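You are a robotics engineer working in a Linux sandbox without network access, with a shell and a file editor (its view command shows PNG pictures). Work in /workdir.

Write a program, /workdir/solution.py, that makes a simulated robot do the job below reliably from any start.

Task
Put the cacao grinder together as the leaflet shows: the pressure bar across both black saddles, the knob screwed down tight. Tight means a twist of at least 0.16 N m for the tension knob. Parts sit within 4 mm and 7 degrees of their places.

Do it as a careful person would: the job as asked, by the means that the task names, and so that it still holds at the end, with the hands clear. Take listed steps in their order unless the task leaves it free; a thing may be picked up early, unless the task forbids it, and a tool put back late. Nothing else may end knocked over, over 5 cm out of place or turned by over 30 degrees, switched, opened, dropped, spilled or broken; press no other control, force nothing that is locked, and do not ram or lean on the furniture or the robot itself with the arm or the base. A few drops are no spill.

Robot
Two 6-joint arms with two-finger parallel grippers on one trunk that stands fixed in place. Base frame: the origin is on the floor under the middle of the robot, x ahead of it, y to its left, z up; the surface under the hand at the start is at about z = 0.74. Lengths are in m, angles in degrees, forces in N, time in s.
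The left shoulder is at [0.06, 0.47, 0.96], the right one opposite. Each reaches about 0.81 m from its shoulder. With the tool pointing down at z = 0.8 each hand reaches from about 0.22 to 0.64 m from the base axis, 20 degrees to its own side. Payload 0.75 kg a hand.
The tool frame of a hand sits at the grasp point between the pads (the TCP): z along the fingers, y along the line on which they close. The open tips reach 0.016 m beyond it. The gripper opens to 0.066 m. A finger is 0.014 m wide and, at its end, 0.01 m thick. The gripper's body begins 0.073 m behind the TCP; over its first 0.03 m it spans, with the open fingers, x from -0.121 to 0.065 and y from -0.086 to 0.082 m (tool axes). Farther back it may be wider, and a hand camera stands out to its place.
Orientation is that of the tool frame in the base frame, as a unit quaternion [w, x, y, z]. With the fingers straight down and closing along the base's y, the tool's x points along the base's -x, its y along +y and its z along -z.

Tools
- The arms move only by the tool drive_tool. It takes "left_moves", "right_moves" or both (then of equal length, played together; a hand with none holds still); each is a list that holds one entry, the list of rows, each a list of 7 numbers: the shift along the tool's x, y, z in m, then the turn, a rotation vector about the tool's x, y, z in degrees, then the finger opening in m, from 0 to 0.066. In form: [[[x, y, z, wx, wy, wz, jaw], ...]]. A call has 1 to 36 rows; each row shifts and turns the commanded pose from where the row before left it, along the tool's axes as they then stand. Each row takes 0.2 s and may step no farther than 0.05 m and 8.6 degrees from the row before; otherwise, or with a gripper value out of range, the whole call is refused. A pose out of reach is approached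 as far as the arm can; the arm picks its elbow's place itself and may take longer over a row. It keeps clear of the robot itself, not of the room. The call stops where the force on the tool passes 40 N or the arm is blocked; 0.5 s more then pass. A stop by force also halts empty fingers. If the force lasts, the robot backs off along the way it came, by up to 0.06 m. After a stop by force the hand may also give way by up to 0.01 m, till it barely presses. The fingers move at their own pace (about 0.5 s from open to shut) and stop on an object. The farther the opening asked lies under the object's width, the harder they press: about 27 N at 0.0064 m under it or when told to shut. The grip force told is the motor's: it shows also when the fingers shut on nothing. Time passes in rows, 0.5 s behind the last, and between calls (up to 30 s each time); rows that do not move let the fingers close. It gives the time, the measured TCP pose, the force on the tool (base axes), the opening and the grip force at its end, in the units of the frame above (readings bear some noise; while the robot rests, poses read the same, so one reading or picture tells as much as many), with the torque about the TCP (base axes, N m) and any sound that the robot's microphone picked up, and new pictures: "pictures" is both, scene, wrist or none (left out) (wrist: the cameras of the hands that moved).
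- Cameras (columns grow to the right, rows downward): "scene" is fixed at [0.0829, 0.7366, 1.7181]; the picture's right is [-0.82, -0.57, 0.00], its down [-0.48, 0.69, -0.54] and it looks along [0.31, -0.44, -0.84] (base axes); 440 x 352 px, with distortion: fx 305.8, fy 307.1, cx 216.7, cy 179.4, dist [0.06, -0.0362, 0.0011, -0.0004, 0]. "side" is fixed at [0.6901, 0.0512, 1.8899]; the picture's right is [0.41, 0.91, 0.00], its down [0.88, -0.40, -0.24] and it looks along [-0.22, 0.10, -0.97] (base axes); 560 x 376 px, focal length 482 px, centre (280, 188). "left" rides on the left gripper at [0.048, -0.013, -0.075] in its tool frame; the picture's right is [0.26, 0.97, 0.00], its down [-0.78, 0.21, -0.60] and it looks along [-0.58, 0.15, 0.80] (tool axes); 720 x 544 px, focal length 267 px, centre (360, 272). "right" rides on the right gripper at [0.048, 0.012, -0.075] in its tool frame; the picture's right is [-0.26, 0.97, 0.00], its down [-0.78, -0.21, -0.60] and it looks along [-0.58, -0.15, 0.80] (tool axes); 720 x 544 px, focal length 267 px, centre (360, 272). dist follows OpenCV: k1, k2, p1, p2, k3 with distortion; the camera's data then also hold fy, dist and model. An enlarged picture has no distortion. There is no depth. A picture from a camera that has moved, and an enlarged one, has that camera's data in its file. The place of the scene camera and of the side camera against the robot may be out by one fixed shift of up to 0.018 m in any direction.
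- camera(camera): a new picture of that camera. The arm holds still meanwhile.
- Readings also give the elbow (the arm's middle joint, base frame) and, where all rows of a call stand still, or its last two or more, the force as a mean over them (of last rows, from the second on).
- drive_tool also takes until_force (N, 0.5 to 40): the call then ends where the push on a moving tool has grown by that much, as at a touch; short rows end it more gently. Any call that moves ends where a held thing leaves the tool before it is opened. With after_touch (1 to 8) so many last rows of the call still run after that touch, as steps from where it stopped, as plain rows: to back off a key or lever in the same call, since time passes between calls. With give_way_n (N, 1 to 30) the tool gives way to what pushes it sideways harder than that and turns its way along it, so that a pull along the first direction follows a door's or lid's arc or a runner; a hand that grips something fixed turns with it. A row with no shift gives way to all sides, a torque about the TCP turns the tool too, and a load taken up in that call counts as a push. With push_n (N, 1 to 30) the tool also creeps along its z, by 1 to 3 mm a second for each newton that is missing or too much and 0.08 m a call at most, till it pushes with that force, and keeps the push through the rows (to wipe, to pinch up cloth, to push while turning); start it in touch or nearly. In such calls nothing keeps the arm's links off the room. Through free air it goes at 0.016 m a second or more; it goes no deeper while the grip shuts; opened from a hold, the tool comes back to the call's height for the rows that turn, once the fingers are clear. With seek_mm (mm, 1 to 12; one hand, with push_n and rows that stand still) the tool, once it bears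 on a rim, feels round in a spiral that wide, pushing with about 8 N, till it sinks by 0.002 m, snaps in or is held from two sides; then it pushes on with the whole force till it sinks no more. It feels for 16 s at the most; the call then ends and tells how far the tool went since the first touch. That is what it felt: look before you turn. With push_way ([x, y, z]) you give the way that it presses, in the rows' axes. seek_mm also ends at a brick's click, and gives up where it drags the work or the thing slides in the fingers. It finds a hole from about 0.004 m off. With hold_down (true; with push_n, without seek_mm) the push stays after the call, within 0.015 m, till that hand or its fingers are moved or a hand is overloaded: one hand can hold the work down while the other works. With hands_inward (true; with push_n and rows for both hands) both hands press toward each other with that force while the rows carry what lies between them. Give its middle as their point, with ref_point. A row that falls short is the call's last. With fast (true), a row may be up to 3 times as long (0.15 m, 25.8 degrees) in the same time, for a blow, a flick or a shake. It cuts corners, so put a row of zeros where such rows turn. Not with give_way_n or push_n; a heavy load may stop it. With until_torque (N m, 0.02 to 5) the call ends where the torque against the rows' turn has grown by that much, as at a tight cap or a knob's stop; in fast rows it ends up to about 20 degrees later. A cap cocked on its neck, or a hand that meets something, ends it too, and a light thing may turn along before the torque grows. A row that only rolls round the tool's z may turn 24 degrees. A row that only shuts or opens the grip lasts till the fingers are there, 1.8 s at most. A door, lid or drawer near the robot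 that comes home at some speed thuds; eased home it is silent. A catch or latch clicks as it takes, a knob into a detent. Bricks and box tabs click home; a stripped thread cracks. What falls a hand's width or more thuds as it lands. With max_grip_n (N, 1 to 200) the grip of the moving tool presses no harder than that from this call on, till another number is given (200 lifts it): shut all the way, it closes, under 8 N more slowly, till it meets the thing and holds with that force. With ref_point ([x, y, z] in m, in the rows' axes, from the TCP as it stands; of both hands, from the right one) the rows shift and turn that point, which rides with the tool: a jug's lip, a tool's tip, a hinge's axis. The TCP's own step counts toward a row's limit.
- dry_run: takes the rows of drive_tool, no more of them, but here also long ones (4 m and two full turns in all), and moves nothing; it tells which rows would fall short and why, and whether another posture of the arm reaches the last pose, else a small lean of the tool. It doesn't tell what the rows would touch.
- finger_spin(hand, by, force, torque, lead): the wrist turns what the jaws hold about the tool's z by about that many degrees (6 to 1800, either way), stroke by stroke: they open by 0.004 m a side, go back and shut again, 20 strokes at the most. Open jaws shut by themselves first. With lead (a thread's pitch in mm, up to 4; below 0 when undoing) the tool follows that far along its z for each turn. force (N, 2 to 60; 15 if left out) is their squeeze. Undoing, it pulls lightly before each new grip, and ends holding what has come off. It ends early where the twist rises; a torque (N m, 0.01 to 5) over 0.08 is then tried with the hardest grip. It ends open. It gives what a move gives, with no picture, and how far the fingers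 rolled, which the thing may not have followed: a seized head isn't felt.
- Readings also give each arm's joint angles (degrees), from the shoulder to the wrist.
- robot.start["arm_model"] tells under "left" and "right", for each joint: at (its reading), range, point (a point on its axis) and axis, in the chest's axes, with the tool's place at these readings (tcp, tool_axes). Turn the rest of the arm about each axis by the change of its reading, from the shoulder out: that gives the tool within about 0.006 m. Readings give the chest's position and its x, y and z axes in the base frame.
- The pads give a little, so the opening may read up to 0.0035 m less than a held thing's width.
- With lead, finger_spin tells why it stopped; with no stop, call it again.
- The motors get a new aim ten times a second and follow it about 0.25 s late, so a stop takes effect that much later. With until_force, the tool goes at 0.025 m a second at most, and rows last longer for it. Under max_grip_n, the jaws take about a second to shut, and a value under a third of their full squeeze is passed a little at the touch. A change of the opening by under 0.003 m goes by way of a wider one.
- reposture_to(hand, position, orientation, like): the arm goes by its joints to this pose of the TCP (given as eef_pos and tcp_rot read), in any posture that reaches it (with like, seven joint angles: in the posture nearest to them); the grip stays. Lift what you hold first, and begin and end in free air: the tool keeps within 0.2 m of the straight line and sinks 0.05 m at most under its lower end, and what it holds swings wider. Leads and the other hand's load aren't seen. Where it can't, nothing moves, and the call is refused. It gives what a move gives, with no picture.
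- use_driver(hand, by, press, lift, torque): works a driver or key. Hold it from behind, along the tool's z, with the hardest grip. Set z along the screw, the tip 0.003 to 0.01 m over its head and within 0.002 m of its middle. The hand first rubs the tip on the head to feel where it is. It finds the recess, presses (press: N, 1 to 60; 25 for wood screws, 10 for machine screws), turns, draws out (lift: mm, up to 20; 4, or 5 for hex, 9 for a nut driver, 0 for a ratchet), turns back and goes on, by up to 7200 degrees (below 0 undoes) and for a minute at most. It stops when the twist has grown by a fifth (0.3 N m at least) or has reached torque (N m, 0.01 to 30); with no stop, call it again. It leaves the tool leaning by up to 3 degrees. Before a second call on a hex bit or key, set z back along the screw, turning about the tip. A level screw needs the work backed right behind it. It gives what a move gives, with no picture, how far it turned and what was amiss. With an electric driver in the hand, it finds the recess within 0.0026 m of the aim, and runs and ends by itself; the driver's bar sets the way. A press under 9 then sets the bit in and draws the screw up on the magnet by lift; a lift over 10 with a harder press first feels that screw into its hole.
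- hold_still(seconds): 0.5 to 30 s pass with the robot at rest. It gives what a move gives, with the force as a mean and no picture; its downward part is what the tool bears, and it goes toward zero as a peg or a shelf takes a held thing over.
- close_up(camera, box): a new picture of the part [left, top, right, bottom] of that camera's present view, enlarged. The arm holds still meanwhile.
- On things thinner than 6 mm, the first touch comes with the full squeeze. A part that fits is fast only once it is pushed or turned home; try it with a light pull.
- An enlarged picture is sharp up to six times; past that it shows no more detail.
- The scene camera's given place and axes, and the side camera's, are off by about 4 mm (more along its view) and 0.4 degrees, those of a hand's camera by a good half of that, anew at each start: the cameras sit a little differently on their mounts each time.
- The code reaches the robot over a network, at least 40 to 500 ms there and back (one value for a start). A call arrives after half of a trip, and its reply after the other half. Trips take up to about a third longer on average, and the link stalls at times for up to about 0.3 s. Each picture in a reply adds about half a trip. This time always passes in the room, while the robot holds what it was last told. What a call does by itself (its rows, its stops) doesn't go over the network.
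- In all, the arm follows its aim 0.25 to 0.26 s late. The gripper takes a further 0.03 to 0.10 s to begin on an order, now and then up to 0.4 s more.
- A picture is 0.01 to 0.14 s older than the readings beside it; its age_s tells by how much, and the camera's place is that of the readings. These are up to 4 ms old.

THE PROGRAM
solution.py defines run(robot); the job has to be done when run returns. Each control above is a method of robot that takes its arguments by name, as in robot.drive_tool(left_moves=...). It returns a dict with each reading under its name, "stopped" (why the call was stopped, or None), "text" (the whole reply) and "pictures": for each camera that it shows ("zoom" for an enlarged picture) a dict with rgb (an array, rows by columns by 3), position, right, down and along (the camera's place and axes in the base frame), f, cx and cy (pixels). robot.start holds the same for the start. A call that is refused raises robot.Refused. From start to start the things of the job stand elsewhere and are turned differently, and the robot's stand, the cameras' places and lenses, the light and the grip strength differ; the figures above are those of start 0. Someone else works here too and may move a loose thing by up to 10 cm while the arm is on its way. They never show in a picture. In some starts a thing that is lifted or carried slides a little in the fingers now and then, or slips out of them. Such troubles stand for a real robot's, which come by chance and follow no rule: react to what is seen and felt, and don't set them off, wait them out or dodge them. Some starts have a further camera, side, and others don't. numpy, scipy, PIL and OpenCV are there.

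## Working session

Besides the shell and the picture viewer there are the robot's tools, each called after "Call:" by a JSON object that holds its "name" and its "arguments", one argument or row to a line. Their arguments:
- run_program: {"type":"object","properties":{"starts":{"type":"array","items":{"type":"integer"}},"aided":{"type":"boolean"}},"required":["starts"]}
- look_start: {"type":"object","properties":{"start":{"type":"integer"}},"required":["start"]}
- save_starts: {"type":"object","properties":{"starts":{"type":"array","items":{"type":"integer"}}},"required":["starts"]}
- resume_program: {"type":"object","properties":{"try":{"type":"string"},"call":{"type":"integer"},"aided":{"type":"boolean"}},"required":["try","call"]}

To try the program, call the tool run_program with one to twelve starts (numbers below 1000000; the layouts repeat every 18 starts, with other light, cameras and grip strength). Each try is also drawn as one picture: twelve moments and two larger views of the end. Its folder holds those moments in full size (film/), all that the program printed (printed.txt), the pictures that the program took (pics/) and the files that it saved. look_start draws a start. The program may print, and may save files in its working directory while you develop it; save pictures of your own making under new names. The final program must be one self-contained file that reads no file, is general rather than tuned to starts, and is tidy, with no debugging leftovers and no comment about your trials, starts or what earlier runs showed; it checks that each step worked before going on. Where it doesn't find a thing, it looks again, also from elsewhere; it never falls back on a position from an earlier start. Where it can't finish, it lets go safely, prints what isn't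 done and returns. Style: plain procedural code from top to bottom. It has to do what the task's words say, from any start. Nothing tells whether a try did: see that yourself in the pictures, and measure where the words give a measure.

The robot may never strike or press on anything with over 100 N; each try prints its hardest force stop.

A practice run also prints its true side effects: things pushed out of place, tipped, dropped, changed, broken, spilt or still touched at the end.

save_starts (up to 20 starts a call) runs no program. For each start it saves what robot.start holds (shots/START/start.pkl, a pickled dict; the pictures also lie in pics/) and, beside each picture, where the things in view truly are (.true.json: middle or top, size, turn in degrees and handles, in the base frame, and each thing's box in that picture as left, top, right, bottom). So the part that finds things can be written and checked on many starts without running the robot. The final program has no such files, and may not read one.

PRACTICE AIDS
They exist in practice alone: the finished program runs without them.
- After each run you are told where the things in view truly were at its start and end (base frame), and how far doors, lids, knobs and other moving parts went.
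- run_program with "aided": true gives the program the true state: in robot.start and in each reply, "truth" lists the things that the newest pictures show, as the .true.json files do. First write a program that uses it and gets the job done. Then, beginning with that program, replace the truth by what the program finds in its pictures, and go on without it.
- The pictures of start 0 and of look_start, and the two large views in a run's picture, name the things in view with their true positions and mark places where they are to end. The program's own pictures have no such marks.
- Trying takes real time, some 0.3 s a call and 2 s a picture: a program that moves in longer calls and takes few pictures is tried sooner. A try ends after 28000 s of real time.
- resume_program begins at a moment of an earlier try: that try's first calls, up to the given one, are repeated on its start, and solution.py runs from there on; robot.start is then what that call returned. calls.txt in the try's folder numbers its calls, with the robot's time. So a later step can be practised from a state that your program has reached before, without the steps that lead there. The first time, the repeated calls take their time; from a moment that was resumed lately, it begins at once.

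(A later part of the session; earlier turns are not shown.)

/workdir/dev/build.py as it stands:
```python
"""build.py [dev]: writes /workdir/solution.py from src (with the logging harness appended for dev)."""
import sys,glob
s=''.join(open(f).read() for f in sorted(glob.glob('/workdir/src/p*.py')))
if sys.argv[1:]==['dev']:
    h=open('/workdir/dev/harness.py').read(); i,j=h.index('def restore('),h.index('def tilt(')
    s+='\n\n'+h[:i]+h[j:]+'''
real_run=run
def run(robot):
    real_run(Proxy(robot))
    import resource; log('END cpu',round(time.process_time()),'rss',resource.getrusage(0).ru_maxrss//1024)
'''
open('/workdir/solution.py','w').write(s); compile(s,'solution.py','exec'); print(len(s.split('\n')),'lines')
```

```bash
cd /workdir; cat src/p4_arm.py src/p5_calib.py
```

```text
# ---------------------------------------------------------------- the arms
# An arm's "errors" are what its readings don't tell: six joint offsets, six gives under gravity, and the shift and
# turn of its foot and of its camera's mount. "eye" is the camera's nominal pose in the tool frame.

SHOULDER = np.array([0.06, 0.47, 0.96])
UPPER_ARM, FOREARM, HAND = np.array([0.05958, 0.0, 0.30005]), 0.3, 0.19977
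LOWEST = np.array([-170, -100, 20, -170, 10, -172])
HIGHEST = np.array([170, 69, 172, 170, 119, 172])
FRICTION, FRICTION_GROWTH = np.array([0.25, 0.7, 0.45, 0.25, 0.28, 0.36]), np.array([0, 0.06, 0, 0, 0, 0])
SAG, SCATTER = np.array([0, 0.18, 0.1, 0.5, 0.3, 0]), np.array([0.04, 0.1, 0.12, 0.1, 0.12, 0.1])
LOAD_SAG, SHOULDER_LIFT = np.array([0, 0.16, 0.14, 0.5, 0.25, 0.3]), 10.4
MASS_CENTRES = np.array([(0.02, 0, 0.2, 1), (0.1, 0, 0, 1), (0.25, 0, 0, 1), (0.045, 0, 0, 1), (-0.012, 0, -0.11, 1),
                         (0, 0, 0.02, 1)])
DOWN = np.diag([-1.0, 1.0, -1.0])
OPEN = 0.066
USUAL_ERRORS = np.r_[np.zeros(6), 0, -0.01, 0.1, 0.3, 0, -0.2, np.zeros(12)]
ERROR_SPREADS = np.r_[1, 1, 1, 3, 2, 2, 0.01, 0.06, 0.1, 0.3, 0.3, 0.3, [5 * MM] * 3, 0.007, 0.007, 0.001,
                      [0.4 * MM] * 3, [0.006] * 3]


def chain(side, q):
    """The frames of the six joints, each turning about its own z, y, y, x, y, x; the tool's frame comes last."""
    steps = (frame(rot(z=-side * q[0]), SHOULDER * [1, side, 1]), turn(y=q[1]), frame(rot(y=q[2] - 90), UPPER_ARM),
             turn(x=-side * q[3]), frame(rot(y=q[4]), (FOREARM, 0, 0)), turn(x=-side * q[5]),
             frame(rot(y=90), (HAND, 0, 0)))
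    return list(itertools.accumulate(steps, np.matmul))


def joint_axes(side, frames):
    return np.array([T[:3, k] * (1 if k == 1 else -side) for T, k in zip(frames, (2, 1, 1, 0, 1, 0))])


def jacobian(side, q, point):
    """How the point (m) and the tool's turn (degrees) change with each degree of each joint."""
    frames = chain(side, q)[:6]
    axes = joint_axes(side, frames)
    return np.hstack([np.radians(np.cross(axes, point - np.array(frames)[:, :3, 3])), axes]).T


def gravity_torque(arm, q):
    frames = np.array(chain(arm["side"], q))
    links, masses = np.array([1, 2, 3, 4, 6, 6]), np.array([0.8, 0.32, 0.41, 0.12, 0.62, arm["load"]])
    centres = np.einsum("mij,mj->mi", frames[links, :3], MASS_CENTRES)
    levers = centres[:, None] - frames[:6, :3, 3]
    axes = joint_axes(arm["side"], frames)
    return -9.81 * masses @ ((axes[:, 0] * levers[..., 1] - axes[:, 1] * levers[..., 0]) * (np.arange(6) <= links[:, None]))


def foot(arm):
    return nudge(arm["errors"][12:18], SHOULDER * [1, arm["side"], 1])


def tool_pose(arm, q=None, torque=None):
    """Where the tool truly is at these readings."""
    q = arm["q"] if q is None else q
    torque = gravity_torque(arm, q) if torque is None else torque
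    return foot(arm) @ chain(arm["side"], q + arm["errors"][:6] + arm["errors"][6:12] * torque)[-1]


def camera_mount(arm):
    return arm["eye"] @ nudge(arm["errors"][18:], np.zeros(3))


def solve(side, poses):
    """The true joint angles, elbow up, for each tool pose; not a number where it is out of reach."""
    R = poses[..., :3, :3]
    x, y, z = np.moveaxis(poses[..., :3, 3] - HAND * R[..., 2] - SHOULDER * [1, side, 1], -1, 0)
    heading, out, upper = np.arctan2(y, x), np.hypot(x, y), norm(UPPER_ARM)
    cosine = (upper ** 2 + out ** 2 + z ** 2 - FOREARM ** 2) / (2 * upper * np.hypot(out, z))
    rise = np.arctan2(z, out) + np.arccos(np.where(np.abs(cosine) < 1, cosine, np.nan))
    dip = -np.arctan2(z - upper * np.sin(rise), out - upper * np.cos(rise))
    along = np.stack([np.cos(heading) * np.cos(dip), np.sin(heading) * np.cos(dip), -np.sin(dip)], -1)
    across = np.stack([-np.sin(heading), np.cos(heading), 0 * heading], -1)
    M = np.stack([along, across, np.cross(along, across)], -2) @ R
    shoulder = np.arctan2(UPPER_ARM[2], UPPER_ARM[0]) - rise
    return np.degrees(np.stack([-side * heading, shoulder, dip + np.pi / 2 - shoulder,
                                -side * np.arctan2(M[..., 1, 2], -M[..., 2, 2]), np.arccos(M[..., 0, 2].clip(-1, 1)),
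                                -side * np.arctan2(M[..., 0, 1], -M[..., 0, 0])], -1))


def within_limits(q):
    bracket_at_forearm = (np.abs(q[..., 5]) > 120) & (q[..., 4] > 104)
    return ((q > LOWEST) & (q < HIGHEST)).all(-1) & ~bracket_at_forearm


def rough_joints(arm, poses):
    """The readings for each tool pose, leaving out the give."""
    return solve(arm["side"], inv(foot(arm)) @ poses) - arm["errors"][:6]


def joints_for(arm, T):
    """The readings at which the tool truly is at T, or None."""
    q = rough_joints(arm, T)
    return None if np.isnan(q).any() else q - arm["errors"][6:12] * gravity_torque(arm, q)


def read_pose(arm, reply):
    w, x, y, z = reply[arm["hand"] + "_tcp_rot"]
    return frame(Rotation.from_quat([x, y, z, w]).as_matrix(), reply[arm["hand"] + "_eef_pos"])


def take_readings(arm, reply):
    """Keeps the reply, and its joint angles made finer by its reading of the tool's pose."""
    q, read = np.delete(np.array(reply[arm["hand"] + "_joint angles"], float), 2), read_pose(arm, reply)
    reckoned = chain(arm["side"], q)[-1]
    miss = np.r_[read[:3, 3] - reckoned[:3, 3], rotvec(read @ inv(reckoned))]
    weight = np.repeat([1 / (0.1 * MM), 1 / 0.04], 3)
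    slopes = np.vstack([jacobian(arm["side"], q, read[:3, 3]) * weight[:, None], np.eye(6) / 0.035])
    arm["reply"], arm["opening"] = reply, reply[arm["hand"] + "_gripper_width"]
    arm["q"] = q + np.linalg.lstsq(slopes, np.r_[miss * weight, np.zeros(6)], rcond=None)[0]


def make_arm(robot, hand):
    arm = {"robot": robot, "hand": hand, "side": 1 if hand == "left" else -1, "errors": USUAL_ERRORS, "load": 0.0,
           "jaw": OPEN, "held": None, "way": np.zeros(6), "habit": np.zeros((3, 6)),
           "lens": make_view(robot.start["pictures"][hand])}
    take_readings(arm, robot.start)
    arm["aim"], arm["command"] = arm["q"], chain(arm["side"], arm["q"])[-1]
    arm["eye"] = inv(arm["command"]) @ arm["lens"]["pose"]
    return arm


def send(arm, aims, pace=1.0, rest=0, **options):
    """Runs the motors' aim through these joint angles. Tells whether it got through without a stop."""
    poses, last = [], arm["aim"]
    for aim in aims:
        count = 1
        while True:
            steps = [chain(arm["side"], q)[-1] for q in np.linspace(last, aim, count + 1)]
            longest = max(max(np.array(gap(a, b)) / [0.045, 8.0]) for a, b in zip(steps, steps[1:])) / pace
            if longest <= 1:
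                break
            count = max(count + 1, int(count * longest))
        poses, last = poses + steps[1:], aim
    poses += [poses[-1] if poses else arm["command"]] * max(rest, not poses)
    moves = [inv(a) @ b for a, b in zip([arm["command"]] + poses, poses)]
    rows = [[float(x) for x in (*move[:3, 3], *rotvec(move), arm["jaw"])] for move in moves]
    arm["aim"], arm["command"] = last, poses[-1]
    for first in range(0, len(rows), 36):
        take_readings(arm, arm["robot"].drive_tool(**{arm["hand"] + "_moves": [rows[first:first + 36]]}, **options))
        if arm["reply"]["stopped"]:
            sync(arm, arm["q"])
            return False
    return True


def order(arm, aim):
    """Gives the motors their aim by an absolute order, after which the robot's commanded pose is known exactly."""
    T = chain(arm["side"], aim)[-1]
    x, y, z, w = Rotation.from_matrix(T[:3, :3]).as_quat().tolist()
    try:
        take_readings(arm, arm["robot"].reposture_to(hand=arm["hand"], position=T[:3, 3].tolist(), orientation=[w, x, y, z],
                                                     like=np.insert(aim, 2, 0).tolist()))
        arm["aim"], arm["command"] = aim, T
    except arm["robot"].Refused:
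        pass


def sync(arm, q):
    """Goes to these joint angles from a commanded pose that isn't known, as after a stop."""
    arm["aim"], arm["command"], arm["way"] = arm["q"], chain(arm["side"], arm["q"])[-1], np.zeros(6)
    order(arm, q + lead(arm, q, 0))


def lead(arm, q, way):
    """How far the motors' aim must lie from q for each joint to get there, moving this way (0: at rest)."""
    torque = gravity_torque(arm, q)
    sag = SAG * torque + (LOAD_SAG * (torque - gravity_torque({**arm, "load": 0.0}, q)) if arm["load"] > 0.05 else 0)
    habit = arm["habit"][1] + np.where(way > 0, way * arm["habit"][2], -way * arm["habit"][0])
    return way * (FRICTION + FRICTION_GROWTH * np.abs(torque)) - sag + habit


def overloaded(arm, q):
    """Whether the shoulder can only hold or lower the arm here, but not raise it."""
    return gravity_torque(arm, q)[1] > SHOULDER_LIFT


def learn(arm, before):
    """Improves the lead by how far from their aim the joints have come to rest, or have stayed stuck."""
    surprise = np.clip(arm["aim"] - arm["q"] - lead(arm, arm["q"], arm["way"]), -0.6, 0.6)
    surprise *= ((arm["q"] - before) * arm["way"] > 0.2) | (surprise * arm["way"] > 0)
    arm["habit"] = arm["habit"] + surprise * np.array([0.45 * (arm["way"] < 0), [0.15] * 6, 0.45 * (arm["way"] > 0)])


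def follow(arm, path, pace=1.0, rest=0, free=True, **options):
    """Moves the joints through these readings, leading each by its friction."""
    aims, before, last = [], arm["q"], arm["q"]
    for q in path:
        arm["way"] = np.where(np.abs(q - last) > 0.05, np.sign(q - last), 0)
        aims.append(q + lead(arm, q, arm["way"]))
        before, last = last, q
    through = send(arm, aims, pace, rest, **options)
    if through and free:
        learn(arm, before)
    return through


def offset(arm, T, point):
    """The shift of this point of the tool, and the turn, that would take the tool to T."""
    now = tool_pose(arm)
    return np.r_[carry(T, point) - carry(now, point), rotvec(T @ inv(now))]


def correct(arm, miss, point, tolerance):
    """Makes up for the miss in one go, with the joints that do it most surely; the others stay stuck in their friction."""
    slopes = jacobian(arm["side"], arm["q"], carry(tool_pose(arm), point)) / tolerance[:, None]
    best, heavy = (np.inf, np.zeros(6)), overloaded(arm, arm["q"])
    for used in itertools.product((0, 1), repeat=6):
        step = np.linalg.solve((slopes * used).T @ (slopes * used) + np.eye(6), (slopes * used).T @ (miss / tolerance))
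        turning_back = np.sign(step) != arm["way"]
        scatter = used * SCATTER * (1 + 0.7 * turning_back)
        cost = norm(miss / tolerance - slopes @ step) ** 2 + norm(slopes * scatter) ** 2
        if any(used) and not (heavy and step[1] < 0) and cost < best[0]:
            best = cost, step
    step = best[1]
    way = np.sign(step.round(6))
    fresh = arm["q"] + step + lead(arm, arm["q"], way * 0.9)
    aim = np.where((way == arm["way"]) & (way != 0), arm["aim"] + step, fresh)
    arm["way"] = way
    return send(arm, np.linspace(arm["aim"], aim, 3)[1:])


def push(arm):
    """How hard the hand pushes down; the joints' friction alone accounts for up to about 8 N."""
    return arm["reply"][arm["hand"] + "_wrist_force"][2] + 9.81 * arm["load"]


def settle(arm, T, point, within, height, tries=6, yaw=0.7):
    """Corrects by the readings until this point of the tool is where T puts it, or bears on something.

    Gives the distance left."""
    tolerance = np.array([within, within, height, 1.0, 1.0, yaw]) * 0.5
    for _ in range(tries):
        miss = offset(arm, T, point)
        if norm(miss / tolerance) < 2.2 or miss[2] < 0 and push(arm) > 16 or not correct(arm, miss, point, tolerance):
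            break
    return norm(offset(arm, T, point)[:2])


# ---------------------------------------------------------------- looking, and calibrating the arms by what they see
# A thing is a dict with its name, shape and pose. A sighting is a thing's pose in a view's camera frame.

TABLE, BOARD_TOP = 0.740, 0.754


@functools.cache
def fingers(opening, grown):
    return model(*finger(1, opening, grown), *finger(-1, opening, grown))


def place_view(view):
    """Sets the pose of a hand camera's view from its arm's calibration."""
    view["tool"] = tool_pose(view["arm"], view["q"], view["torque"])
    view["pose"] = view["tool"] @ camera_mount(view["arm"])
    view["blockers"] = [(fingers(round(view["opening"] / MM), 1.0), view["tool"])]
    return view


def hand_view(arm, picture):
    return place_view({**make_view(picture), "arm": arm, "q": arm["q"], "opening": arm["opening"],
                       "torque": gravity_torque(arm, arm["q"])})


def find_fingers(arm, views):
    """Corrects the camera's place in the hand by where the dark fingers stand in these pictures of one zoom."""
    shape = fingers(round(views[0]["opening"] / MM, 1), 0.0)
    tips = {**shape, "edges": shape["edges"][shape["edges"][:, 2] > -0.03]}
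    bright = {**views[0], "rgb": np.sort([view["rgb"] for view in views], axis=0)[-2], "pose": arm["eye"],
              "blockers": [], "blurred": {}}
    start = slide_search(bright, [(tips, np.eye(4))], 6 * MM)[0][1]
    motion, share, _ = fit([bright], [(tips, np.eye(4))], spread(4, 0.1), 3 * MM, start=start, pivot=np.zeros(3))
    if share > 0.5:
        arm["eye"] = shift(*-motion[:3, 3]) @ arm["eye"]


def middle(thing):
    return carry(thing["pose"], thing["shape"]["middle"])


def placed(things):
    return [(thing["shape"], thing["pose"]) for thing in things]


def both_axes(R):
    return np.kron(np.eye(2), R[:3, :3])


def leverage(T, point):
    """How a small step of the frame T, along its own axes, shifts and turns a point that rides with it."""
    slopes = both_axes(T)
    slopes[:3, 3:] = np.cross(T[:3, :3].T, point - T[:3, 3]).T
    return slopes


def sighting(view, thing, others, reach):
    """Finds the thing in the view, up to reach (m) from where it is expected; None if it doesn't show well."""
    scene, blockers = placed([thing]), placed(other for other in others if other is not thing)
    if len(seen_edges(view, scene, blockers + view["blockers"], 100)[0]) < 40:
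        return None
    prior, starts = spread(2 * reach / MM, 0.6 + 0.08 * reach / MM), [np.eye(4)]
    if reach > 8 * MM:
        turns = [nudge(np.r_[0, 0, 0, 0, 0, angle], middle(thing)) for angle in np.array([-1.5, 0, 1.5]) * reach]
        starts = [slide @ T for T in turns
                  for _, slide in slide_search(view, [(thing["shape"], T @ thing["pose"])], reach, blockers)]
    motion, share, info = max((fit([view], scene, prior, min(reach, 12 * MM), blockers, start, most=250)
                               for start in starts), key=lambda result: result[1], default=(None, 0, None))
    if share < 0.45:
        return None
    axes = both_axes(view["pose"])
    blur = inv(info - prior + spread(300, 60)) + inv(spread(0.25, 0.08))
    return {"view": view, "thing": thing, "seen": inv(view["pose"]) @ motion @ thing["pose"], "share": share,
            "weight": np.linalg.cholesky(axes.T @ inv(blur) @ axes).T}


def calibrate(arms, things, sightings):
    """Adjusts the arms' errors and the poses of the things, which stand upright on the board, to fit the sightings."""
    cuts = np.cumsum([0] + [24] * len(arms) + [6] * len(things))
    columns = {id(owner): np.arange(a, b) for owner, a, b in zip(arms + things, cuts, cuts[1:])}
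    radians = np.repeat([1, np.pi / 180], 3)[:, None]
    for softness in (30, 30, 15, 8, 5, 3, 3, 3):
        info, pull = np.zeros((cuts[-1], cuts[-1])), np.zeros(cuts[-1])
        for arm in arms:
            own = columns[id(arm)]
            info[own, own] = ERROR_SPREADS ** -2
            pull[own] = info[own, own] * (USUAL_ERRORS - arm["errors"])
        for thing in things:
            own, T = columns[id(thing)], thing["pose"]
            info[own, own] = np.diag(spread((300, 300, 0.5), (0.1, 0.1, 30)))
            pull[own] = info[own, own] * np.r_[0, 0, BOARD_TOP - T[2, 3], np.cross(T[:3, 2], UP)]
        for seen in sightings:
            view, thing = place_view(seen["view"]), seen["thing"]
            arm, T = view["arm"], view["pose"] @ seen["seen"]
            centre = carry(T, thing["shape"]["middle"])
            joints = jacobian(arm["side"], view["q"] + arm["errors"][:6], centre) * radians
            stand, mount = leverage(frame(p=SHOULDER * [1, arm["side"], 1]), centre), leverage(view["pose"], centre)
            slopes = np.zeros((6, cuts[-1]))
            slopes[:, columns[id(arm)]] = np.hstack([joints, joints * view["torque"], stand, mount])
            slopes[:, columns[id(thing)]] = -np.eye(6)
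            weight = seen["weight"] @ both_axes(view["pose"]).T
            miss = weight @ np.r_[middle(thing) - centre, np.radians(rotvec(thing["pose"] @ inv(T)))]
            seen["miss"] = norm(miss)
            trust = 1 / (1 + (seen["miss"] / softness) ** 2)
            info += trust * (weight @ slopes).T @ weight @ slopes
            pull += trust * (weight @ slopes).T @ miss
        step = np.linalg.solve(info, pull)
        for arm in arms:
            arm["errors"] = arm["errors"] + step[columns[id(arm)]]
        for thing in things:
            thing["pose"] = nudge(step[columns[id(thing)]], middle(thing)) @ thing["pose"]
```

```bash
cd /workdir; python dev/build.py; cp solution.py bak/solution_tidy_b.py; md5sum solution.py; wc -l solution.py; grep -n -i "truth\|open(\|pickle\|debug\|trial" solution.py; grep -n "print(" solution.py
```

```text
2741 lines
a0da01a503400f042d336f967c4443fd  solution.py
2740 solution.py
2734:            print("Interrupted:", error)
2736:        print("Not done: these parts are not fitted:", ", ".join(open_steps(things)))
2738:        print("Not done: the knob is not tight.")
2740:        print("The grinder is put together and its knob is tight.")
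```

Call:
{"name": "run_program", "arguments": {
  "starts": [200,201,202,203,204]
}}

```text
start 200: the program ran to its end; ended at 1490 s after 1007 calls; force stops 0; side effects: none; picture: runs/055_start200/film.png
truly, at the start (base frame, m): grinder base middle [0.515, 0.215, 0.858], turned -90.0 degrees; grinder drum middle [0.577, 0.451, 0.79], turned 99.0 degrees; thrust ring middle [0.413, 0.427, 0.758], turned 177.0 degrees; runner cradle middle [0.551, 0.0, 0.783], turned -90.0 degrees; stone runner middle [0.367, 0.607, 0.78], turned -154.0 degrees; runner saddle middle [0.301, 0.027, 0.766], turned 177.0 degrees; drum scraper middle [0.44, -0.189, 0.759], turned -129.0 degrees; spring seat middle [0.399, 0.378, 0.758], turned 81.0 degrees; stone runner middle [0.318, 0.418, 0.78], turned -22.0 degrees; runner saddle middle [0.632, -0.209, 0.766], turned 146.0 degrees; drum scraper middle [0.466, -0.107, 0.759], turned -36.0 degrees; spring seat middle [0.384, 0.245, 0.758], turned 42.0 degrees; pressure bar middle [0.36, -0.074, 0.759], turned -115.0 degrees; pressure spring middle [0.442, 0.482, 0.764], turned 35.0 degrees; tension knob middle [0.395, 0.033, 0.766], turned -110.0 degrees; green cutting board middle [0.476, 0.215, 0.747], turned -90.0 degrees
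truly, at the end (base frame, m): grinder base middle [0.516, 0.215, 0.858], turned -90.0 degrees; grinder drum middle [0.516, 0.215, 0.864], turned 29.0 degrees; thrust ring middle [0.517, 0.215, 0.882], turned -30.0 degrees; runner cradle middle [0.516, 0.215, 0.874], turned -90.0 degrees; stone runner middle [0.516, 0.265, 0.866], turned 90.0 degrees; runner saddle middle [0.517, 0.266, 0.889], turned -90.0 degrees; drum scraper middle [0.453, 0.215, 0.881], turned 1.0 degrees; spring seat middle [0.516, 0.214, 0.922], turned 111.0 degrees; stone runner middle [0.517, 0.164, 0.866], turned 90.0 degrees; runner saddle middle [0.517, 0.165, 0.889], turned 90.0 degrees; drum scraper middle [0.579, 0.215, 0.881], turned 0.0 degrees; spring seat middle [0.516, 0.214, 0.95], turned -62.0 degrees; pressure bar middle [0.516, 0.214, 0.913], turned -90.0 degrees; pressure spring middle [0.517, 0.213, 0.936], turned -123.0 degrees; tension knob middle [0.516, 0.215, 0.967], turned 123.0 degrees; runner rest middle [0.36, 0.515, 0.759], turned -90.0 degrees
The grinder is put together and its knob is tight.

start 201: the program ran to its end; ended at 1791 s after 990 calls; force stops 0; side effects: none; picture: runs/055_start201/film.png
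truly, at the start (base frame, m): grinder base middle [0.462, 0.16, 0.858], turned -90.0 degrees; grinder drum middle [0.483, 0.395, 0.79], turned -90.0 degrees; thrust ring middle [0.327, 0.181, 0.758], turned 104.0 degrees; runner cradle middle [0.498, -0.055, 0.783], turned -90.0 degrees; stone runner middle [0.392, 0.552, 0.78], turned -6.0 degrees; runner saddle middle [0.385, -0.216, 0.773], turned 39.0 degrees; drum scraper middle [0.579, -0.222, 0.759], turned -27.0 degrees; spring seat middle [0.61, 0.184, 0.752], turned 122.0 degrees; stone runner middle [0.281, 0.324, 0.78], turned 160.0 degrees; runner saddle middle [0.622, -0.118, 0.759], turned 78.0 degrees; drum scraper middle [0.617, 0.044, 0.779], turned 57.0 degrees; spring seat middle [0.372, -0.148, 0.758], turned -39.0 degrees; pressure bar middle [0.296, 0.076, 0.759], turned 105.0 degrees; pressure spring middle [0.469, 0.516, 0.764], turned 144.0 degrees; tension knob middle [0.359, -0.03, 0.766], turned 63.0 degrees; green cutting board middle [0.423, 0.16, 0.747], turned -90.0 degrees
truly, at the end (base frame, m): grinder base middle [0.463, 0.16, 0.858], turned -90.0 degrees; grinder drum middle [0.464, 0.16, 0.864], turned -91.0 degrees; thrust ring middle [0.462, 0.16, 0.882], turned 22.0 degrees; runner cradle middle [0.463, 0.16, 0.874], turned -89.0 degrees; stone runner middle [0.462, 0.21, 0.866], turned -89.0 degrees; runner saddle middle [0.463, 0.21, 0.889], turned 91.0 degrees; drum scraper middle [0.401, 0.158, 0.881], turned -179.0 degrees; spring seat middle [0.463, 0.16, 0.922], turned 70.0 degrees; stone runner middle [0.464, 0.11, 0.866], turned 91.0 degrees; runner saddle middle [0.465, 0.109, 0.889], turned 91.0 degrees; drum scraper middle [0.526, 0.162, 0.881], turned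 1.0 degrees; spring seat middle [0.463, 0.16, 0.95], turned 60.0 degrees; pressure bar middle [0.463, 0.16, 0.913], turned -90.0 degrees; pressure spring middle [0.464, 0.161, 0.936], turned 114.0 degrees; tension knob middle [0.463, 0.16, 0.967], turned -62.0 degrees; runner rest middle [0.308, 0.46, 0.759], turned -90.0 degrees
The grinder is put together and its knob is tight.

start 202: the program ran to its end; ended at 1612 s after 990 calls; force stops 0; side effects: none; picture: runs/055_start202/film.png
truly, at the start (base frame, m): grinder base middle [0.51, 0.234, 0.858], turned -90.0 degrees; grinder drum middle [0.588, 0.492, 0.79], turned 82.0 degrees; thrust ring middle [0.354, 0.41, 0.758], turned 140.0 degrees; runner cradle middle [0.546, 0.019, 0.783], turned -90.0 degrees; stone runner middle [0.313, 0.63, 0.78], turned -13.0 degrees; runner saddle middle [0.416, 0.043, 0.773], turned -90.0 degrees; drum scraper middle [0.364, 0.036, 0.759], turned 46.0 degrees; spring seat middle [0.291, 0.483, 0.758], turned 113.0 degrees; stone runner middle [0.399, 0.632, 0.78], turned -84.0 degrees; runner saddle middle [0.621, -0.138, 0.773], turned 79.0 degrees; drum scraper middle [0.491, -0.135, 0.759], turned 179.0 degrees; spring seat middle [0.331, 0.301, 0.758], turned -114.0 degrees; pressure bar middle [0.366, -0.071, 0.759], turned -127.0 degrees; pressure spring middle [0.301, 0.542, 0.764], turned 137.0 degrees; tension knob middle [0.298, 0.188, 0.766], turned -77.0 degrees; green cutting board middle [0.471, 0.234, 0.747], turned -90.0 degrees
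truly, at the end (base frame, m): grinder base middle [0.51, 0.233, 0.858], turned -90.0 degrees; grinder drum middle [0.51, 0.234, 0.864], turned 80.0 degrees; thrust ring middle [0.51, 0.233, 0.882], turned -46.0 degrees; runner cradle middle [0.51, 0.233, 0.874], turned -91.0 degrees; stone runner middle [0.509, 0.182, 0.866], turned 89.0 degrees; runner saddle middle [0.51, 0.283, 0.889], turned 90.0 degrees; drum scraper middle [0.572, 0.232, 0.881], turned -1.0 degrees; spring seat middle [0.51, 0.233, 0.95], turned -21.0 degrees; stone runner middle [0.51, 0.283, 0.866], turned 90.0 degrees; runner saddle middle [0.509, 0.182, 0.889], turned 89.0 degrees; drum scraper middle [0.448, 0.234, 0.881], turned -1.0 degrees; spring seat middle [0.51, 0.233, 0.922], turned -53.0 degrees; pressure bar middle [0.51, 0.234, 0.913], turned -92.0 degrees; pressure spring middle [0.509, 0.233, 0.936], turned -8.0 degrees; tension knob middle [0.51, 0.233, 0.967], turned 56.0 degrees; runner rest middle [0.355, 0.533, 0.759], turned -90.0 degrees
The grinder is put together and its knob is tight.

start 203: the program ran to its end; ended at 1708 s after 1046 calls; force stops 0; side effects: none; picture: runs/055_start203/film.png
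truly, at the start (base frame, m): grinder base middle [0.512, 0.21, 0.858], turned -90.0 degrees; grinder drum middle [0.533, 0.445, 0.79], turned -90.0 degrees; thrust ring middle [0.387, 0.341, 0.758], turned 174.0 degrees; runner cradle middle [0.54, -0.024, 0.783], turned 96.0 degrees; stone runner middle [0.386, 0.696, 0.766], turned -28.0 degrees; runner saddle middle [0.299, 0.094, 0.773], turned 99.0 degrees; drum scraper middle [0.588, -0.213, 0.758], turned -53.0 degrees; spring seat middle [0.643, 0.095, 0.758], turned -159.0 degrees; stone runner middle [0.373, 0.419, 0.78], turned -115.0 degrees; runner saddle middle [0.357, -0.005, 0.773], turned -160.0 degrees; drum scraper middle [0.608, -0.264, 0.745], turned 160.0 degrees; spring seat middle [0.382, -0.098, 0.758], turned -37.0 degrees; pressure bar middle [0.411, -0.167, 0.759], turned 171.0 degrees; pressure spring middle [0.299, 0.297, 0.764], turned -17.0 degrees; tension knob middle [0.388, 0.055, 0.766], turned -59.0 degrees; green cutting board middle [0.473, 0.21, 0.747], turned -90.0 degrees
truly, at the end (base frame, m): grinder base middle [0.427, 0.199, 0.858], turned -84.0 degrees; grinder drum middle [0.428, 0.199, 0.864], turned -47.0 degrees; thrust ring middle [0.428, 0.199, 0.882], turned -108.0 degrees; runner cradle middle [0.428, 0.199, 0.874], turned 97.0 degrees; stone runner middle [0.434, 0.149, 0.866], turned -84.0 degrees; runner saddle middle [0.434, 0.149, 0.889], turned -83.0 degrees; drum scraper middle [0.49, 0.207, 0.881], turned 8.0 degrees; spring seat middle [0.428, 0.199, 0.922], turned 154.0 degrees; stone runner middle [0.421, 0.249, 0.866], turned -83.0 degrees; runner saddle middle [0.421, 0.249, 0.889], turned 97.0 degrees; drum scraper middle [0.366, 0.191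, 0.881], turned -173.0 degrees; spring seat middle [0.428, 0.199, 0.95], turned 75.0 degrees; pressure bar middle [0.428, 0.199, 0.913], turned 98.0 degrees; pressure spring middle [0.428, 0.199, 0.936], turned -87.0 degrees; tension knob middle [0.428, 0.199, 0.967], turned 11.0 degrees; runner rest middle [0.357, 0.521, 0.759], turned -90.0 degrees
The grinder is put together and its knob is tight.

start 204: the program ran to its end; ended at 1414 s after 892 calls; force stops 0; side effects: none; picture: runs/055_start204/film.png
truly, at the start (base frame, m): grinder base middle [0.511, 0.293, 0.858], turned -89.0 degrees; grinder drum middle [0.527, 0.528, 0.79], turned -89.0 degrees; thrust ring middle [0.429, 0.082, 0.758], turned -163.0 degrees; runner cradle middle [0.55, 0.079, 0.783], turned -89.0 degrees; stone runner middle [0.385, 0.696, 0.78], turned 129.0 degrees; runner saddle middle [0.39, -0.106, 0.773], turned 12.0 degrees; drum scraper middle [0.68, -0.115, 0.75], turned -23.0 degrees; spring seat middle [0.292, 0.326, 0.758], turned 85.0 degrees; stone runner middle [0.364, 0.479, 0.78], turned 27.0 degrees; runner saddle middle [0.422, 0.016, 0.773], turned -89.0 degrees; drum scraper middle [0.315, 0.035, 0.759], turned 14.0 degrees; spring seat middle [0.454, -0.084, 0.758], turned -84.0 degrees; pressure bar middle [0.362, 0.02, 0.759], turned -89.0 degrees; pressure spring middle [0.353, 0.189, 0.764], turned 125.0 degrees; tension knob middle [0.345, 0.139, 0.766], turned 152.0 degrees; scraper holder middle [0.563, -0.066, 0.774], turned -89.0 degrees
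truly, at the end (base frame, m): grinder base middle [0.511, 0.293, 0.858], turned -89.0 degrees; grinder drum middle [0.512, 0.292, 0.864], turned -173.0 degrees; thrust ring middle [0.512, 0.293, 0.882], turned 178.0 degrees; runner cradle middle [0.512, 0.293, 0.874], turned -90.0 degrees; stone runner middle [0.512, 0.243, 0.866], turned 91.0 degrees; runner saddle middle [0.512, 0.242, 0.889], turned 90.0 degrees; drum scraper middle [0.45, 0.293, 0.881], turned 0.0 degrees; spring seat middle [0.512, 0.292, 0.922], turned 40.0 degrees; stone runner middle [0.512, 0.344, 0.866], turned -90.0 degrees; runner saddle middle [0.512, 0.345, 0.889], turned -90.0 degrees; drum scraper middle [0.574, 0.292, 0.881], turned 0.0 degrees; spring seat middle [0.512, 0.292, 0.95], turned 31.0 degrees; pressure bar middle [0.512, 0.293, 0.913], turned -87.0 degrees; pressure spring middle [0.513, 0.292, 0.936], turned -66.0 degrees; tension knob middle [0.512, 0.293, 0.967], turned -44.0 degrees; runner rest middle [0.351, 0.59, 0.759], turned -89.0 degrees
The grinder is put together and its knob is tight.
```

Call:
{"name": "run_program", "arguments": {
  "starts": [205,206,207,208,209]
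}}

```text
start 205: the program ran to its end; ended at 888 s after 495 calls; force stops 0; side effects: none; picture: runs/056_start205/film.png
truly, at the start (base frame, m): grinder base middle [0.634, 0.233, 0.858], turned 3.0 degrees; grinder drum middle [0.603, 0.54, 0.79], turned -116.0 degrees; thrust ring middle [0.692, 0.375, 0.758], turned -135.0 degrees; runner cradle middle [0.607, 0.033, 0.783], turned -89.0 degrees; stone runner middle [0.447, 0.717, 0.765], turned -97.0 degrees; runner saddle middle [0.47, 0.265, 0.773], turned -25.0 degrees; drum scraper middle [0.576, -0.177, 0.757], turned -140.0 degrees; spring seat middle [0.362, 0.377, 0.758], turned 50.0 degrees; stone runner middle [0.434, 0.411, 0.78], turned 82.0 degrees; runner saddle middle [0.387, 0.119, 0.773], turned -7.0 degrees; drum scraper middle [0.453, -0.12, 0.759], turned 77.0 degrees; spring seat middle [0.346, 0.435, 0.758], turned 127.0 degrees; pressure bar middle [0.393, 0.232, 0.759], turned -70.0 degrees; pressure spring middle [0.629, 0.389, 0.764], turned 18.0 degrees; tension knob middle [0.368, -0.037, 0.766], turned 128.0 degrees; green cutting board middle [0.528, 0.247, 0.747], turned -89.0 degrees
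truly, at the end (base frame, m): grinder base middle [0.587, 0.257, 0.858], turned 7.0 degrees; grinder drum middle [0.599, 0.467, 0.801], turned -56.0 degrees; thrust ring middle [0.692, 0.375, 0.758], turned -135.0 degrees; runner cradle middle [0.607, 0.033, 0.783], turned -89.0 degrees; stone runner middle [0.404, 0.038, 0.78], turned 29.0 degrees; runner saddle middle [0.482, 0.644, 0.773], turned 179.0 degrees; drum scraper middle [0.576, -0.177, 0.757], turned -140.0 degrees; spring seat middle [0.362, 0.377, 0.758], turned 50.0 degrees; stone runner middle [0.434, 0.411, 0.78], turned 82.0 degrees; runner saddle middle [0.387, 0.119, 0.773], turned -7.0 degrees; drum scraper middle [0.453, -0.12, 0.759], turned 77.0 degrees; spring seat middle [0.346, 0.435, 0.758], turned 127.0 degrees; pressure bar middle [0.393, 0.232, 0.759], turned -70.0 degrees; pressure spring middle [0.628, 0.39, 0.765], turned 18.0 degrees; tension knob middle [0.368, -0.037, 0.766], turned 128.0 degrees; runner rest middle [0.408, 0.545, 0.759], turned -89.0 degrees
Not done: these parts are not fitted: drum, ring, cradle, runner, runner, saddle, saddle, scraper, scraper, bar, seat, spring, seat, knob

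start 206: the program ran to its end; ended at 1639 s after 925 calls; force stops 0; side effects: none; picture: runs/056_start206/film.png
truly, at the start (base frame, m): grinder base middle [0.515, 0.321, 0.858], turned -92.0 degrees; grinder drum middle [0.57, 0.638, 0.79], turned -96.0 degrees; thrust ring middle [0.583, 0.493, 0.758], turned 163.0 degrees; runner cradle middle [0.543, 0.105, 0.783], turned -92.0 degrees; stone runner middle [0.323, 0.633, 0.78], turned -76.0 degrees; runner saddle middle [0.286, 0.003, 0.773], turned 96.0 degrees; drum scraper middle [0.384, -0.028, 0.759], turned 102.0 degrees; spring seat middle [0.309, 0.379, 0.758], turned 39.0 degrees; stone runner middle [0.415, 0.737, 0.78], turned -97.0 degrees; runner saddle middle [0.467, -0.167, 0.759], turned 167.0 degrees; drum scraper middle [0.621, -0.062, 0.759], turned -163.0 degrees; spring seat middle [0.311, 0.496, 0.758], turned 58.0 degrees; pressure bar middle [0.352, 0.082, 0.759], turned 112.0 degrees; pressure spring middle [0.372, 0.296, 0.764], turned -19.0 degrees; tension knob middle [0.327, 0.203, 0.766], turned -126.0 degrees; scraper holder middle [0.549, -0.04, 0.774], turned -92.0 degrees
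truly, at the end (base frame, m): grinder base middle [0.515, 0.322, 0.858], turned -92.0 degrees; grinder drum middle [0.515, 0.322, 0.864], turned -63.0 degrees; thrust ring middle [0.514, 0.322, 0.882], turned -180.0 degrees; runner cradle middle [0.515, 0.321, 0.874], turned -92.0 degrees; stone runner middle [0.513, 0.27, 0.866], turned 88.0 degrees; runner saddle middle [0.513, 0.27, 0.889], turned -92.0 degrees; drum scraper middle [0.453, 0.324, 0.881], turned 178.0 degrees; spring seat middle [0.515, 0.321, 0.922], turned -83.0 degrees; stone runner middle [0.516, 0.372, 0.866], turned -92.0 degrees; runner saddle middle [0.517, 0.374, 0.889], turned 88.0 degrees; drum scraper middle [0.577, 0.32, 0.881], turned -2.0 degrees; spring seat middle [0.515, 0.322, 0.95], turned 177.0 degrees; pressure bar middle [0.515, 0.322, 0.913], turned 87.0 degrees; pressure spring middle [0.515, 0.322, 0.936], turned 42.0 degrees; tension knob middle [0.515, 0.322, 0.967], turned 134.0 degrees; runner rest middle [0.37, 0.626, 0.759], turned -92.0 degrees
The grinder is put together and its knob is tight.

start 207: the program ran to its end; ended at 1383 s after 878 calls; force stops 0; side effects: none; picture: runs/056_start207/film.png
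truly, at the start (base frame, m): grinder base middle [0.519, 0.179, 0.858], turned -90.0 degrees; grinder drum middle [0.57, 0.393, 0.79], turned 91.0 degrees; thrust ring middle [0.334, 0.276, 0.758], turned 126.0 degrees; runner cradle middle [0.554, -0.036, 0.783], turned -90.0 degrees; stone runner middle [0.348, 0.577, 0.78], turned -62.0 degrees; runner saddle middle [0.543, -0.273, 0.759], turned -178.0 degrees; drum scraper middle [0.418, -0.103, 0.759], turned 30.0 degrees; spring seat middle [0.35, 0.343, 0.758], turned 78.0 degrees; stone runner middle [0.317, 0.414, 0.78], turned 106.0 degrees; runner saddle middle [0.472, -0.156, 0.773], turned -90.0 degrees; drum scraper middle [0.624, -0.257, 0.754], turned 134.0 degrees; spring seat middle [0.307, 0.03, 0.758], turned 141.0 degrees; pressure bar middle [0.353, -0.08, 0.759], turned -108.0 degrees; pressure spring middle [0.421, 0.461, 0.764], turned -123.0 degrees; tension knob middle [0.43, -0.011, 0.766], turned -165.0 degrees; scraper holder middle [0.563, -0.181, 0.774], turned -90.0 degrees
truly, at the end (base frame, m): grinder base middle [0.519, 0.179, 0.858], turned -90.0 degrees; grinder drum middle [0.52, 0.179, 0.864], turned 26.0 degrees; thrust ring middle [0.521, 0.178, 0.882], turned 100.0 degrees; runner cradle middle [0.519, 0.179, 0.874], turned -90.0 degrees; stone runner middle [0.519, 0.228, 0.866], turned -90.0 degrees; runner saddle middle [0.519, 0.229, 0.889], turned 90.0 degrees; drum scraper middle [0.582, 0.179, 0.881], turned 0.0 degrees; spring seat middle [0.52, 0.178, 0.95], turned -144.0 degrees; stone runner middle [0.519, 0.127, 0.866], turned -90.0 degrees; runner saddle middle [0.519, 0.128, 0.889], turned 90.0 degrees; drum scraper middle [0.457, 0.178, 0.881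], turned 0.0 degrees; spring seat middle [0.52, 0.179, 0.922], turned -95.0 degrees; pressure bar middle [0.52, 0.178, 0.913], turned -89.0 degrees; pressure spring middle [0.521, 0.177, 0.936], turned -10.0 degrees; tension knob middle [0.52, 0.179, 0.967], turned 147.0 degrees; runner rest middle [0.365, 0.479, 0.759], turned -90.0 degrees
The grinder is put together and its knob is tight.

start 208: the program ran to its end; ended at 1908 s after 1190 calls; force stops 2, the hardest at 40 N; side effects: none; picture: runs/056_start208/film.png
truly, at the start (base frame, m): grinder base middle [0.512, 0.11, 0.858], turned -90.0 degrees; grinder drum middle [0.557, 0.406, 0.79], turned -139.0 degrees; thrust ring middle [0.425, -0.031, 0.758], turned 1.0 degrees; runner cradle middle [0.583, -0.109, 0.783], turned 5.0 degrees; stone runner middle [0.373, 0.273, 0.78], turned -85.0 degrees; runner saddle middle [0.314, -0.135, 0.773], turned -109.0 degrees; drum scraper middle [0.396, -0.277, 0.759], turned 134.0 degrees; spring seat middle [0.675, 0.14, 0.744], turned -19.0 degrees; stone runner middle [0.393, 0.614, 0.766], turned 73.0 degrees; runner saddle middle [0.46, -0.337, 0.748], turned 1.0 degrees; drum scraper middle [0.4, -0.089, 0.759], turned 58.0 degrees; spring seat middle [0.306, 0.132, 0.758], turned 146.0 degrees; pressure bar middle [0.358, -0.16, 0.759], turned -90.0 degrees; pressure spring middle [0.305, 0.476, 0.764], turned 115.0 degrees; tension knob middle [0.485, -0.236, 0.766], turned -94.0 degrees; green cutting board middle [0.473, 0.11, 0.747], turned -90.0 degrees
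truly, at the end (base frame, m): grinder base middle [0.428, 0.143, 0.858], turned -92.0 degrees; grinder drum middle [0.428, 0.143, 0.864], turned -108.0 degrees; thrust ring middle [0.428, 0.143, 0.882], turned 57.0 degrees; runner cradle middle [0.428, 0.143, 0.874], turned 89.0 degrees; stone runner middle [0.427, 0.092, 0.866], turned 89.0 degrees; runner saddle middle [0.429, 0.195, 0.889], turned -91.0 degrees; drum scraper middle [0.49, 0.142, 0.881], turned -1.0 degrees; spring seat middle [0.428, 0.143, 0.922], turned 14.0 degrees; stone runner middle [0.428, 0.193, 0.866], turned -91.0 degrees; runner saddle middle [0.428, 0.091, 0.889], turned 89.0 degrees; drum scraper middle [0.365, 0.144, 0.881], turned 179.0 degrees; spring seat middle [0.428, 0.143, 0.95], turned 8.0 degrees; pressure bar middle [0.428, 0.143, 0.913], turned -92.0 degrees; pressure spring middle [0.428, 0.143, 0.936], turned -141.0 degrees; tension knob middle [0.428, 0.143, 0.967], turned 74.0 degrees; runner rest middle [0.358, 0.41, 0.759], turned -90.0 degrees
The grinder is put together and its knob is tight.

start 209: the program ran to its end; ended at 1692 s after 1027 calls; force stops 0; side effects: none; picture: runs/056_start209/film.png
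truly, at the start (base frame, m): grinder base middle [0.469, 0.088, 0.858], turned -90.0 degrees; grinder drum middle [0.513, 0.416, 0.79], turned -104.0 degrees; thrust ring middle [0.505, 0.24, 0.758], turned 92.0 degrees; runner cradle middle [0.506, -0.127, 0.783], turned -90.0 degrees; stone runner middle [0.341, 0.483, 0.78], turned 24.0 degrees; runner saddle middle [0.411, -0.304, 0.773], turned -146.0 degrees; drum scraper middle [0.591, -0.284, 0.759], turned -31.0 degrees; spring seat middle [0.386, 0.259, 0.758], turned -150.0 degrees; stone runner middle [0.32, 0.197, 0.78], turned 74.0 degrees; runner saddle middle [0.374, -0.051, 0.773], turned -22.0 degrees; drum scraper middle [0.333, -0.295, 0.759], turned -1.0 degrees; spring seat middle [0.263, -0.104, 0.758], turned -135.0 degrees; pressure bar middle [0.316, -0.183, 0.759], turned -90.0 degrees; pressure spring middle [0.603, 0.143, 0.764], turned -118.0 degrees; tension knob middle [0.284, -0.014, 0.766], turned 13.0 degrees; green cutting board middle [0.429, 0.088, 0.747], turned -90.0 degrees
truly, at the end (base frame, m): grinder base middle [0.469, 0.088, 0.858], turned -90.0 degrees; grinder drum middle [0.469, 0.088, 0.864], turned -102.0 degrees; thrust ring middle [0.469, 0.087, 0.882], turned -163.0 degrees; runner cradle middle [0.469, 0.087, 0.874], turned -92.0 degrees; stone runner middle [0.47, 0.138, 0.866], turned 88.0 degrees; runner saddle middle [0.468, 0.036, 0.889], turned -92.0 degrees; drum scraper middle [0.531, 0.086, 0.881], turned -2.0 degrees; spring seat middle [0.469, 0.087, 0.922], turned -149.0 degrees; stone runner middle [0.467, 0.035, 0.866], turned 88.0 degrees; runner saddle middle [0.471, 0.137, 0.889], turned -92.0 degrees; drum scraper middle [0.406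, 0.09, 0.881], turned 178.0 degrees; spring seat middle [0.469, 0.088, 0.95], turned -31.0 degrees; pressure bar middle [0.469, 0.088, 0.913], turned -91.0 degrees; pressure spring middle [0.468, 0.087, 0.936], turned -42.0 degrees; tension knob middle [0.469, 0.088, 0.967], turned 147.0 degrees; runner rest middle [0.311, 0.386, 0.759], turned -89.0 degrees
The grinder is put together and its knob is tight.
```

```bash
cd /workdir; ls runs/055_start200; tail -40 runs/055_start200/calls.txt | cut -c1-220; cat runs/055_start200/printed.txt
```

```text
calls.txt
film
film.png
pics
printed.txt
solution.py
968 1421.7 s close_up
969 1422.8 s hold_still
970 1424.7 s drive_tool
971 1425.9 s drive_tool
972 1435.4 s drive_tool
973 1437.8 s drive_tool
974 1439.0 s drive_tool
975 1439.8 s drive_tool
976 1440.8 s drive_tool
977 1448.9 s drive_tool
978 1451.5 s drive_tool
979 1452.3 s reposture_to
980 1452.4 s close_up
981 1453.5 s hold_still
982 1455.2 s drive_tool
983 1456.8 s drive_tool
984 1462.2 s drive_tool
985 1463.0 s reposture_to
986 1463.7 s drive_tool
987 1464.5 s drive_tool
988 1465.3 s drive_tool
989 1466.1 s drive_tool
990 1466.8 s drive_tool
991 1467.8 s drive_tool
992 1468.6 s drive_tool
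993 1469.4 s drive_tool
994 1470.2 s drive_tool
995 1471.1 s drive_tool
996 1471.9 s drive_tool
997 1472.7 s drive_tool
998 1473.5 s drive_tool
999 1474.7 s drive_tool
1000 1475.5 s drive_tool
1001 1476.4 s drive_tool
1002 1481.7 s drive_tool
1003 1482.5 s reposture_to
1004 1482.5 s close_up
1005 1483.6 s hold_still
1006 1488.9 s drive_tool
1007 1489.7 s reposture_to
The grinder is put together and its knob is tight.
```

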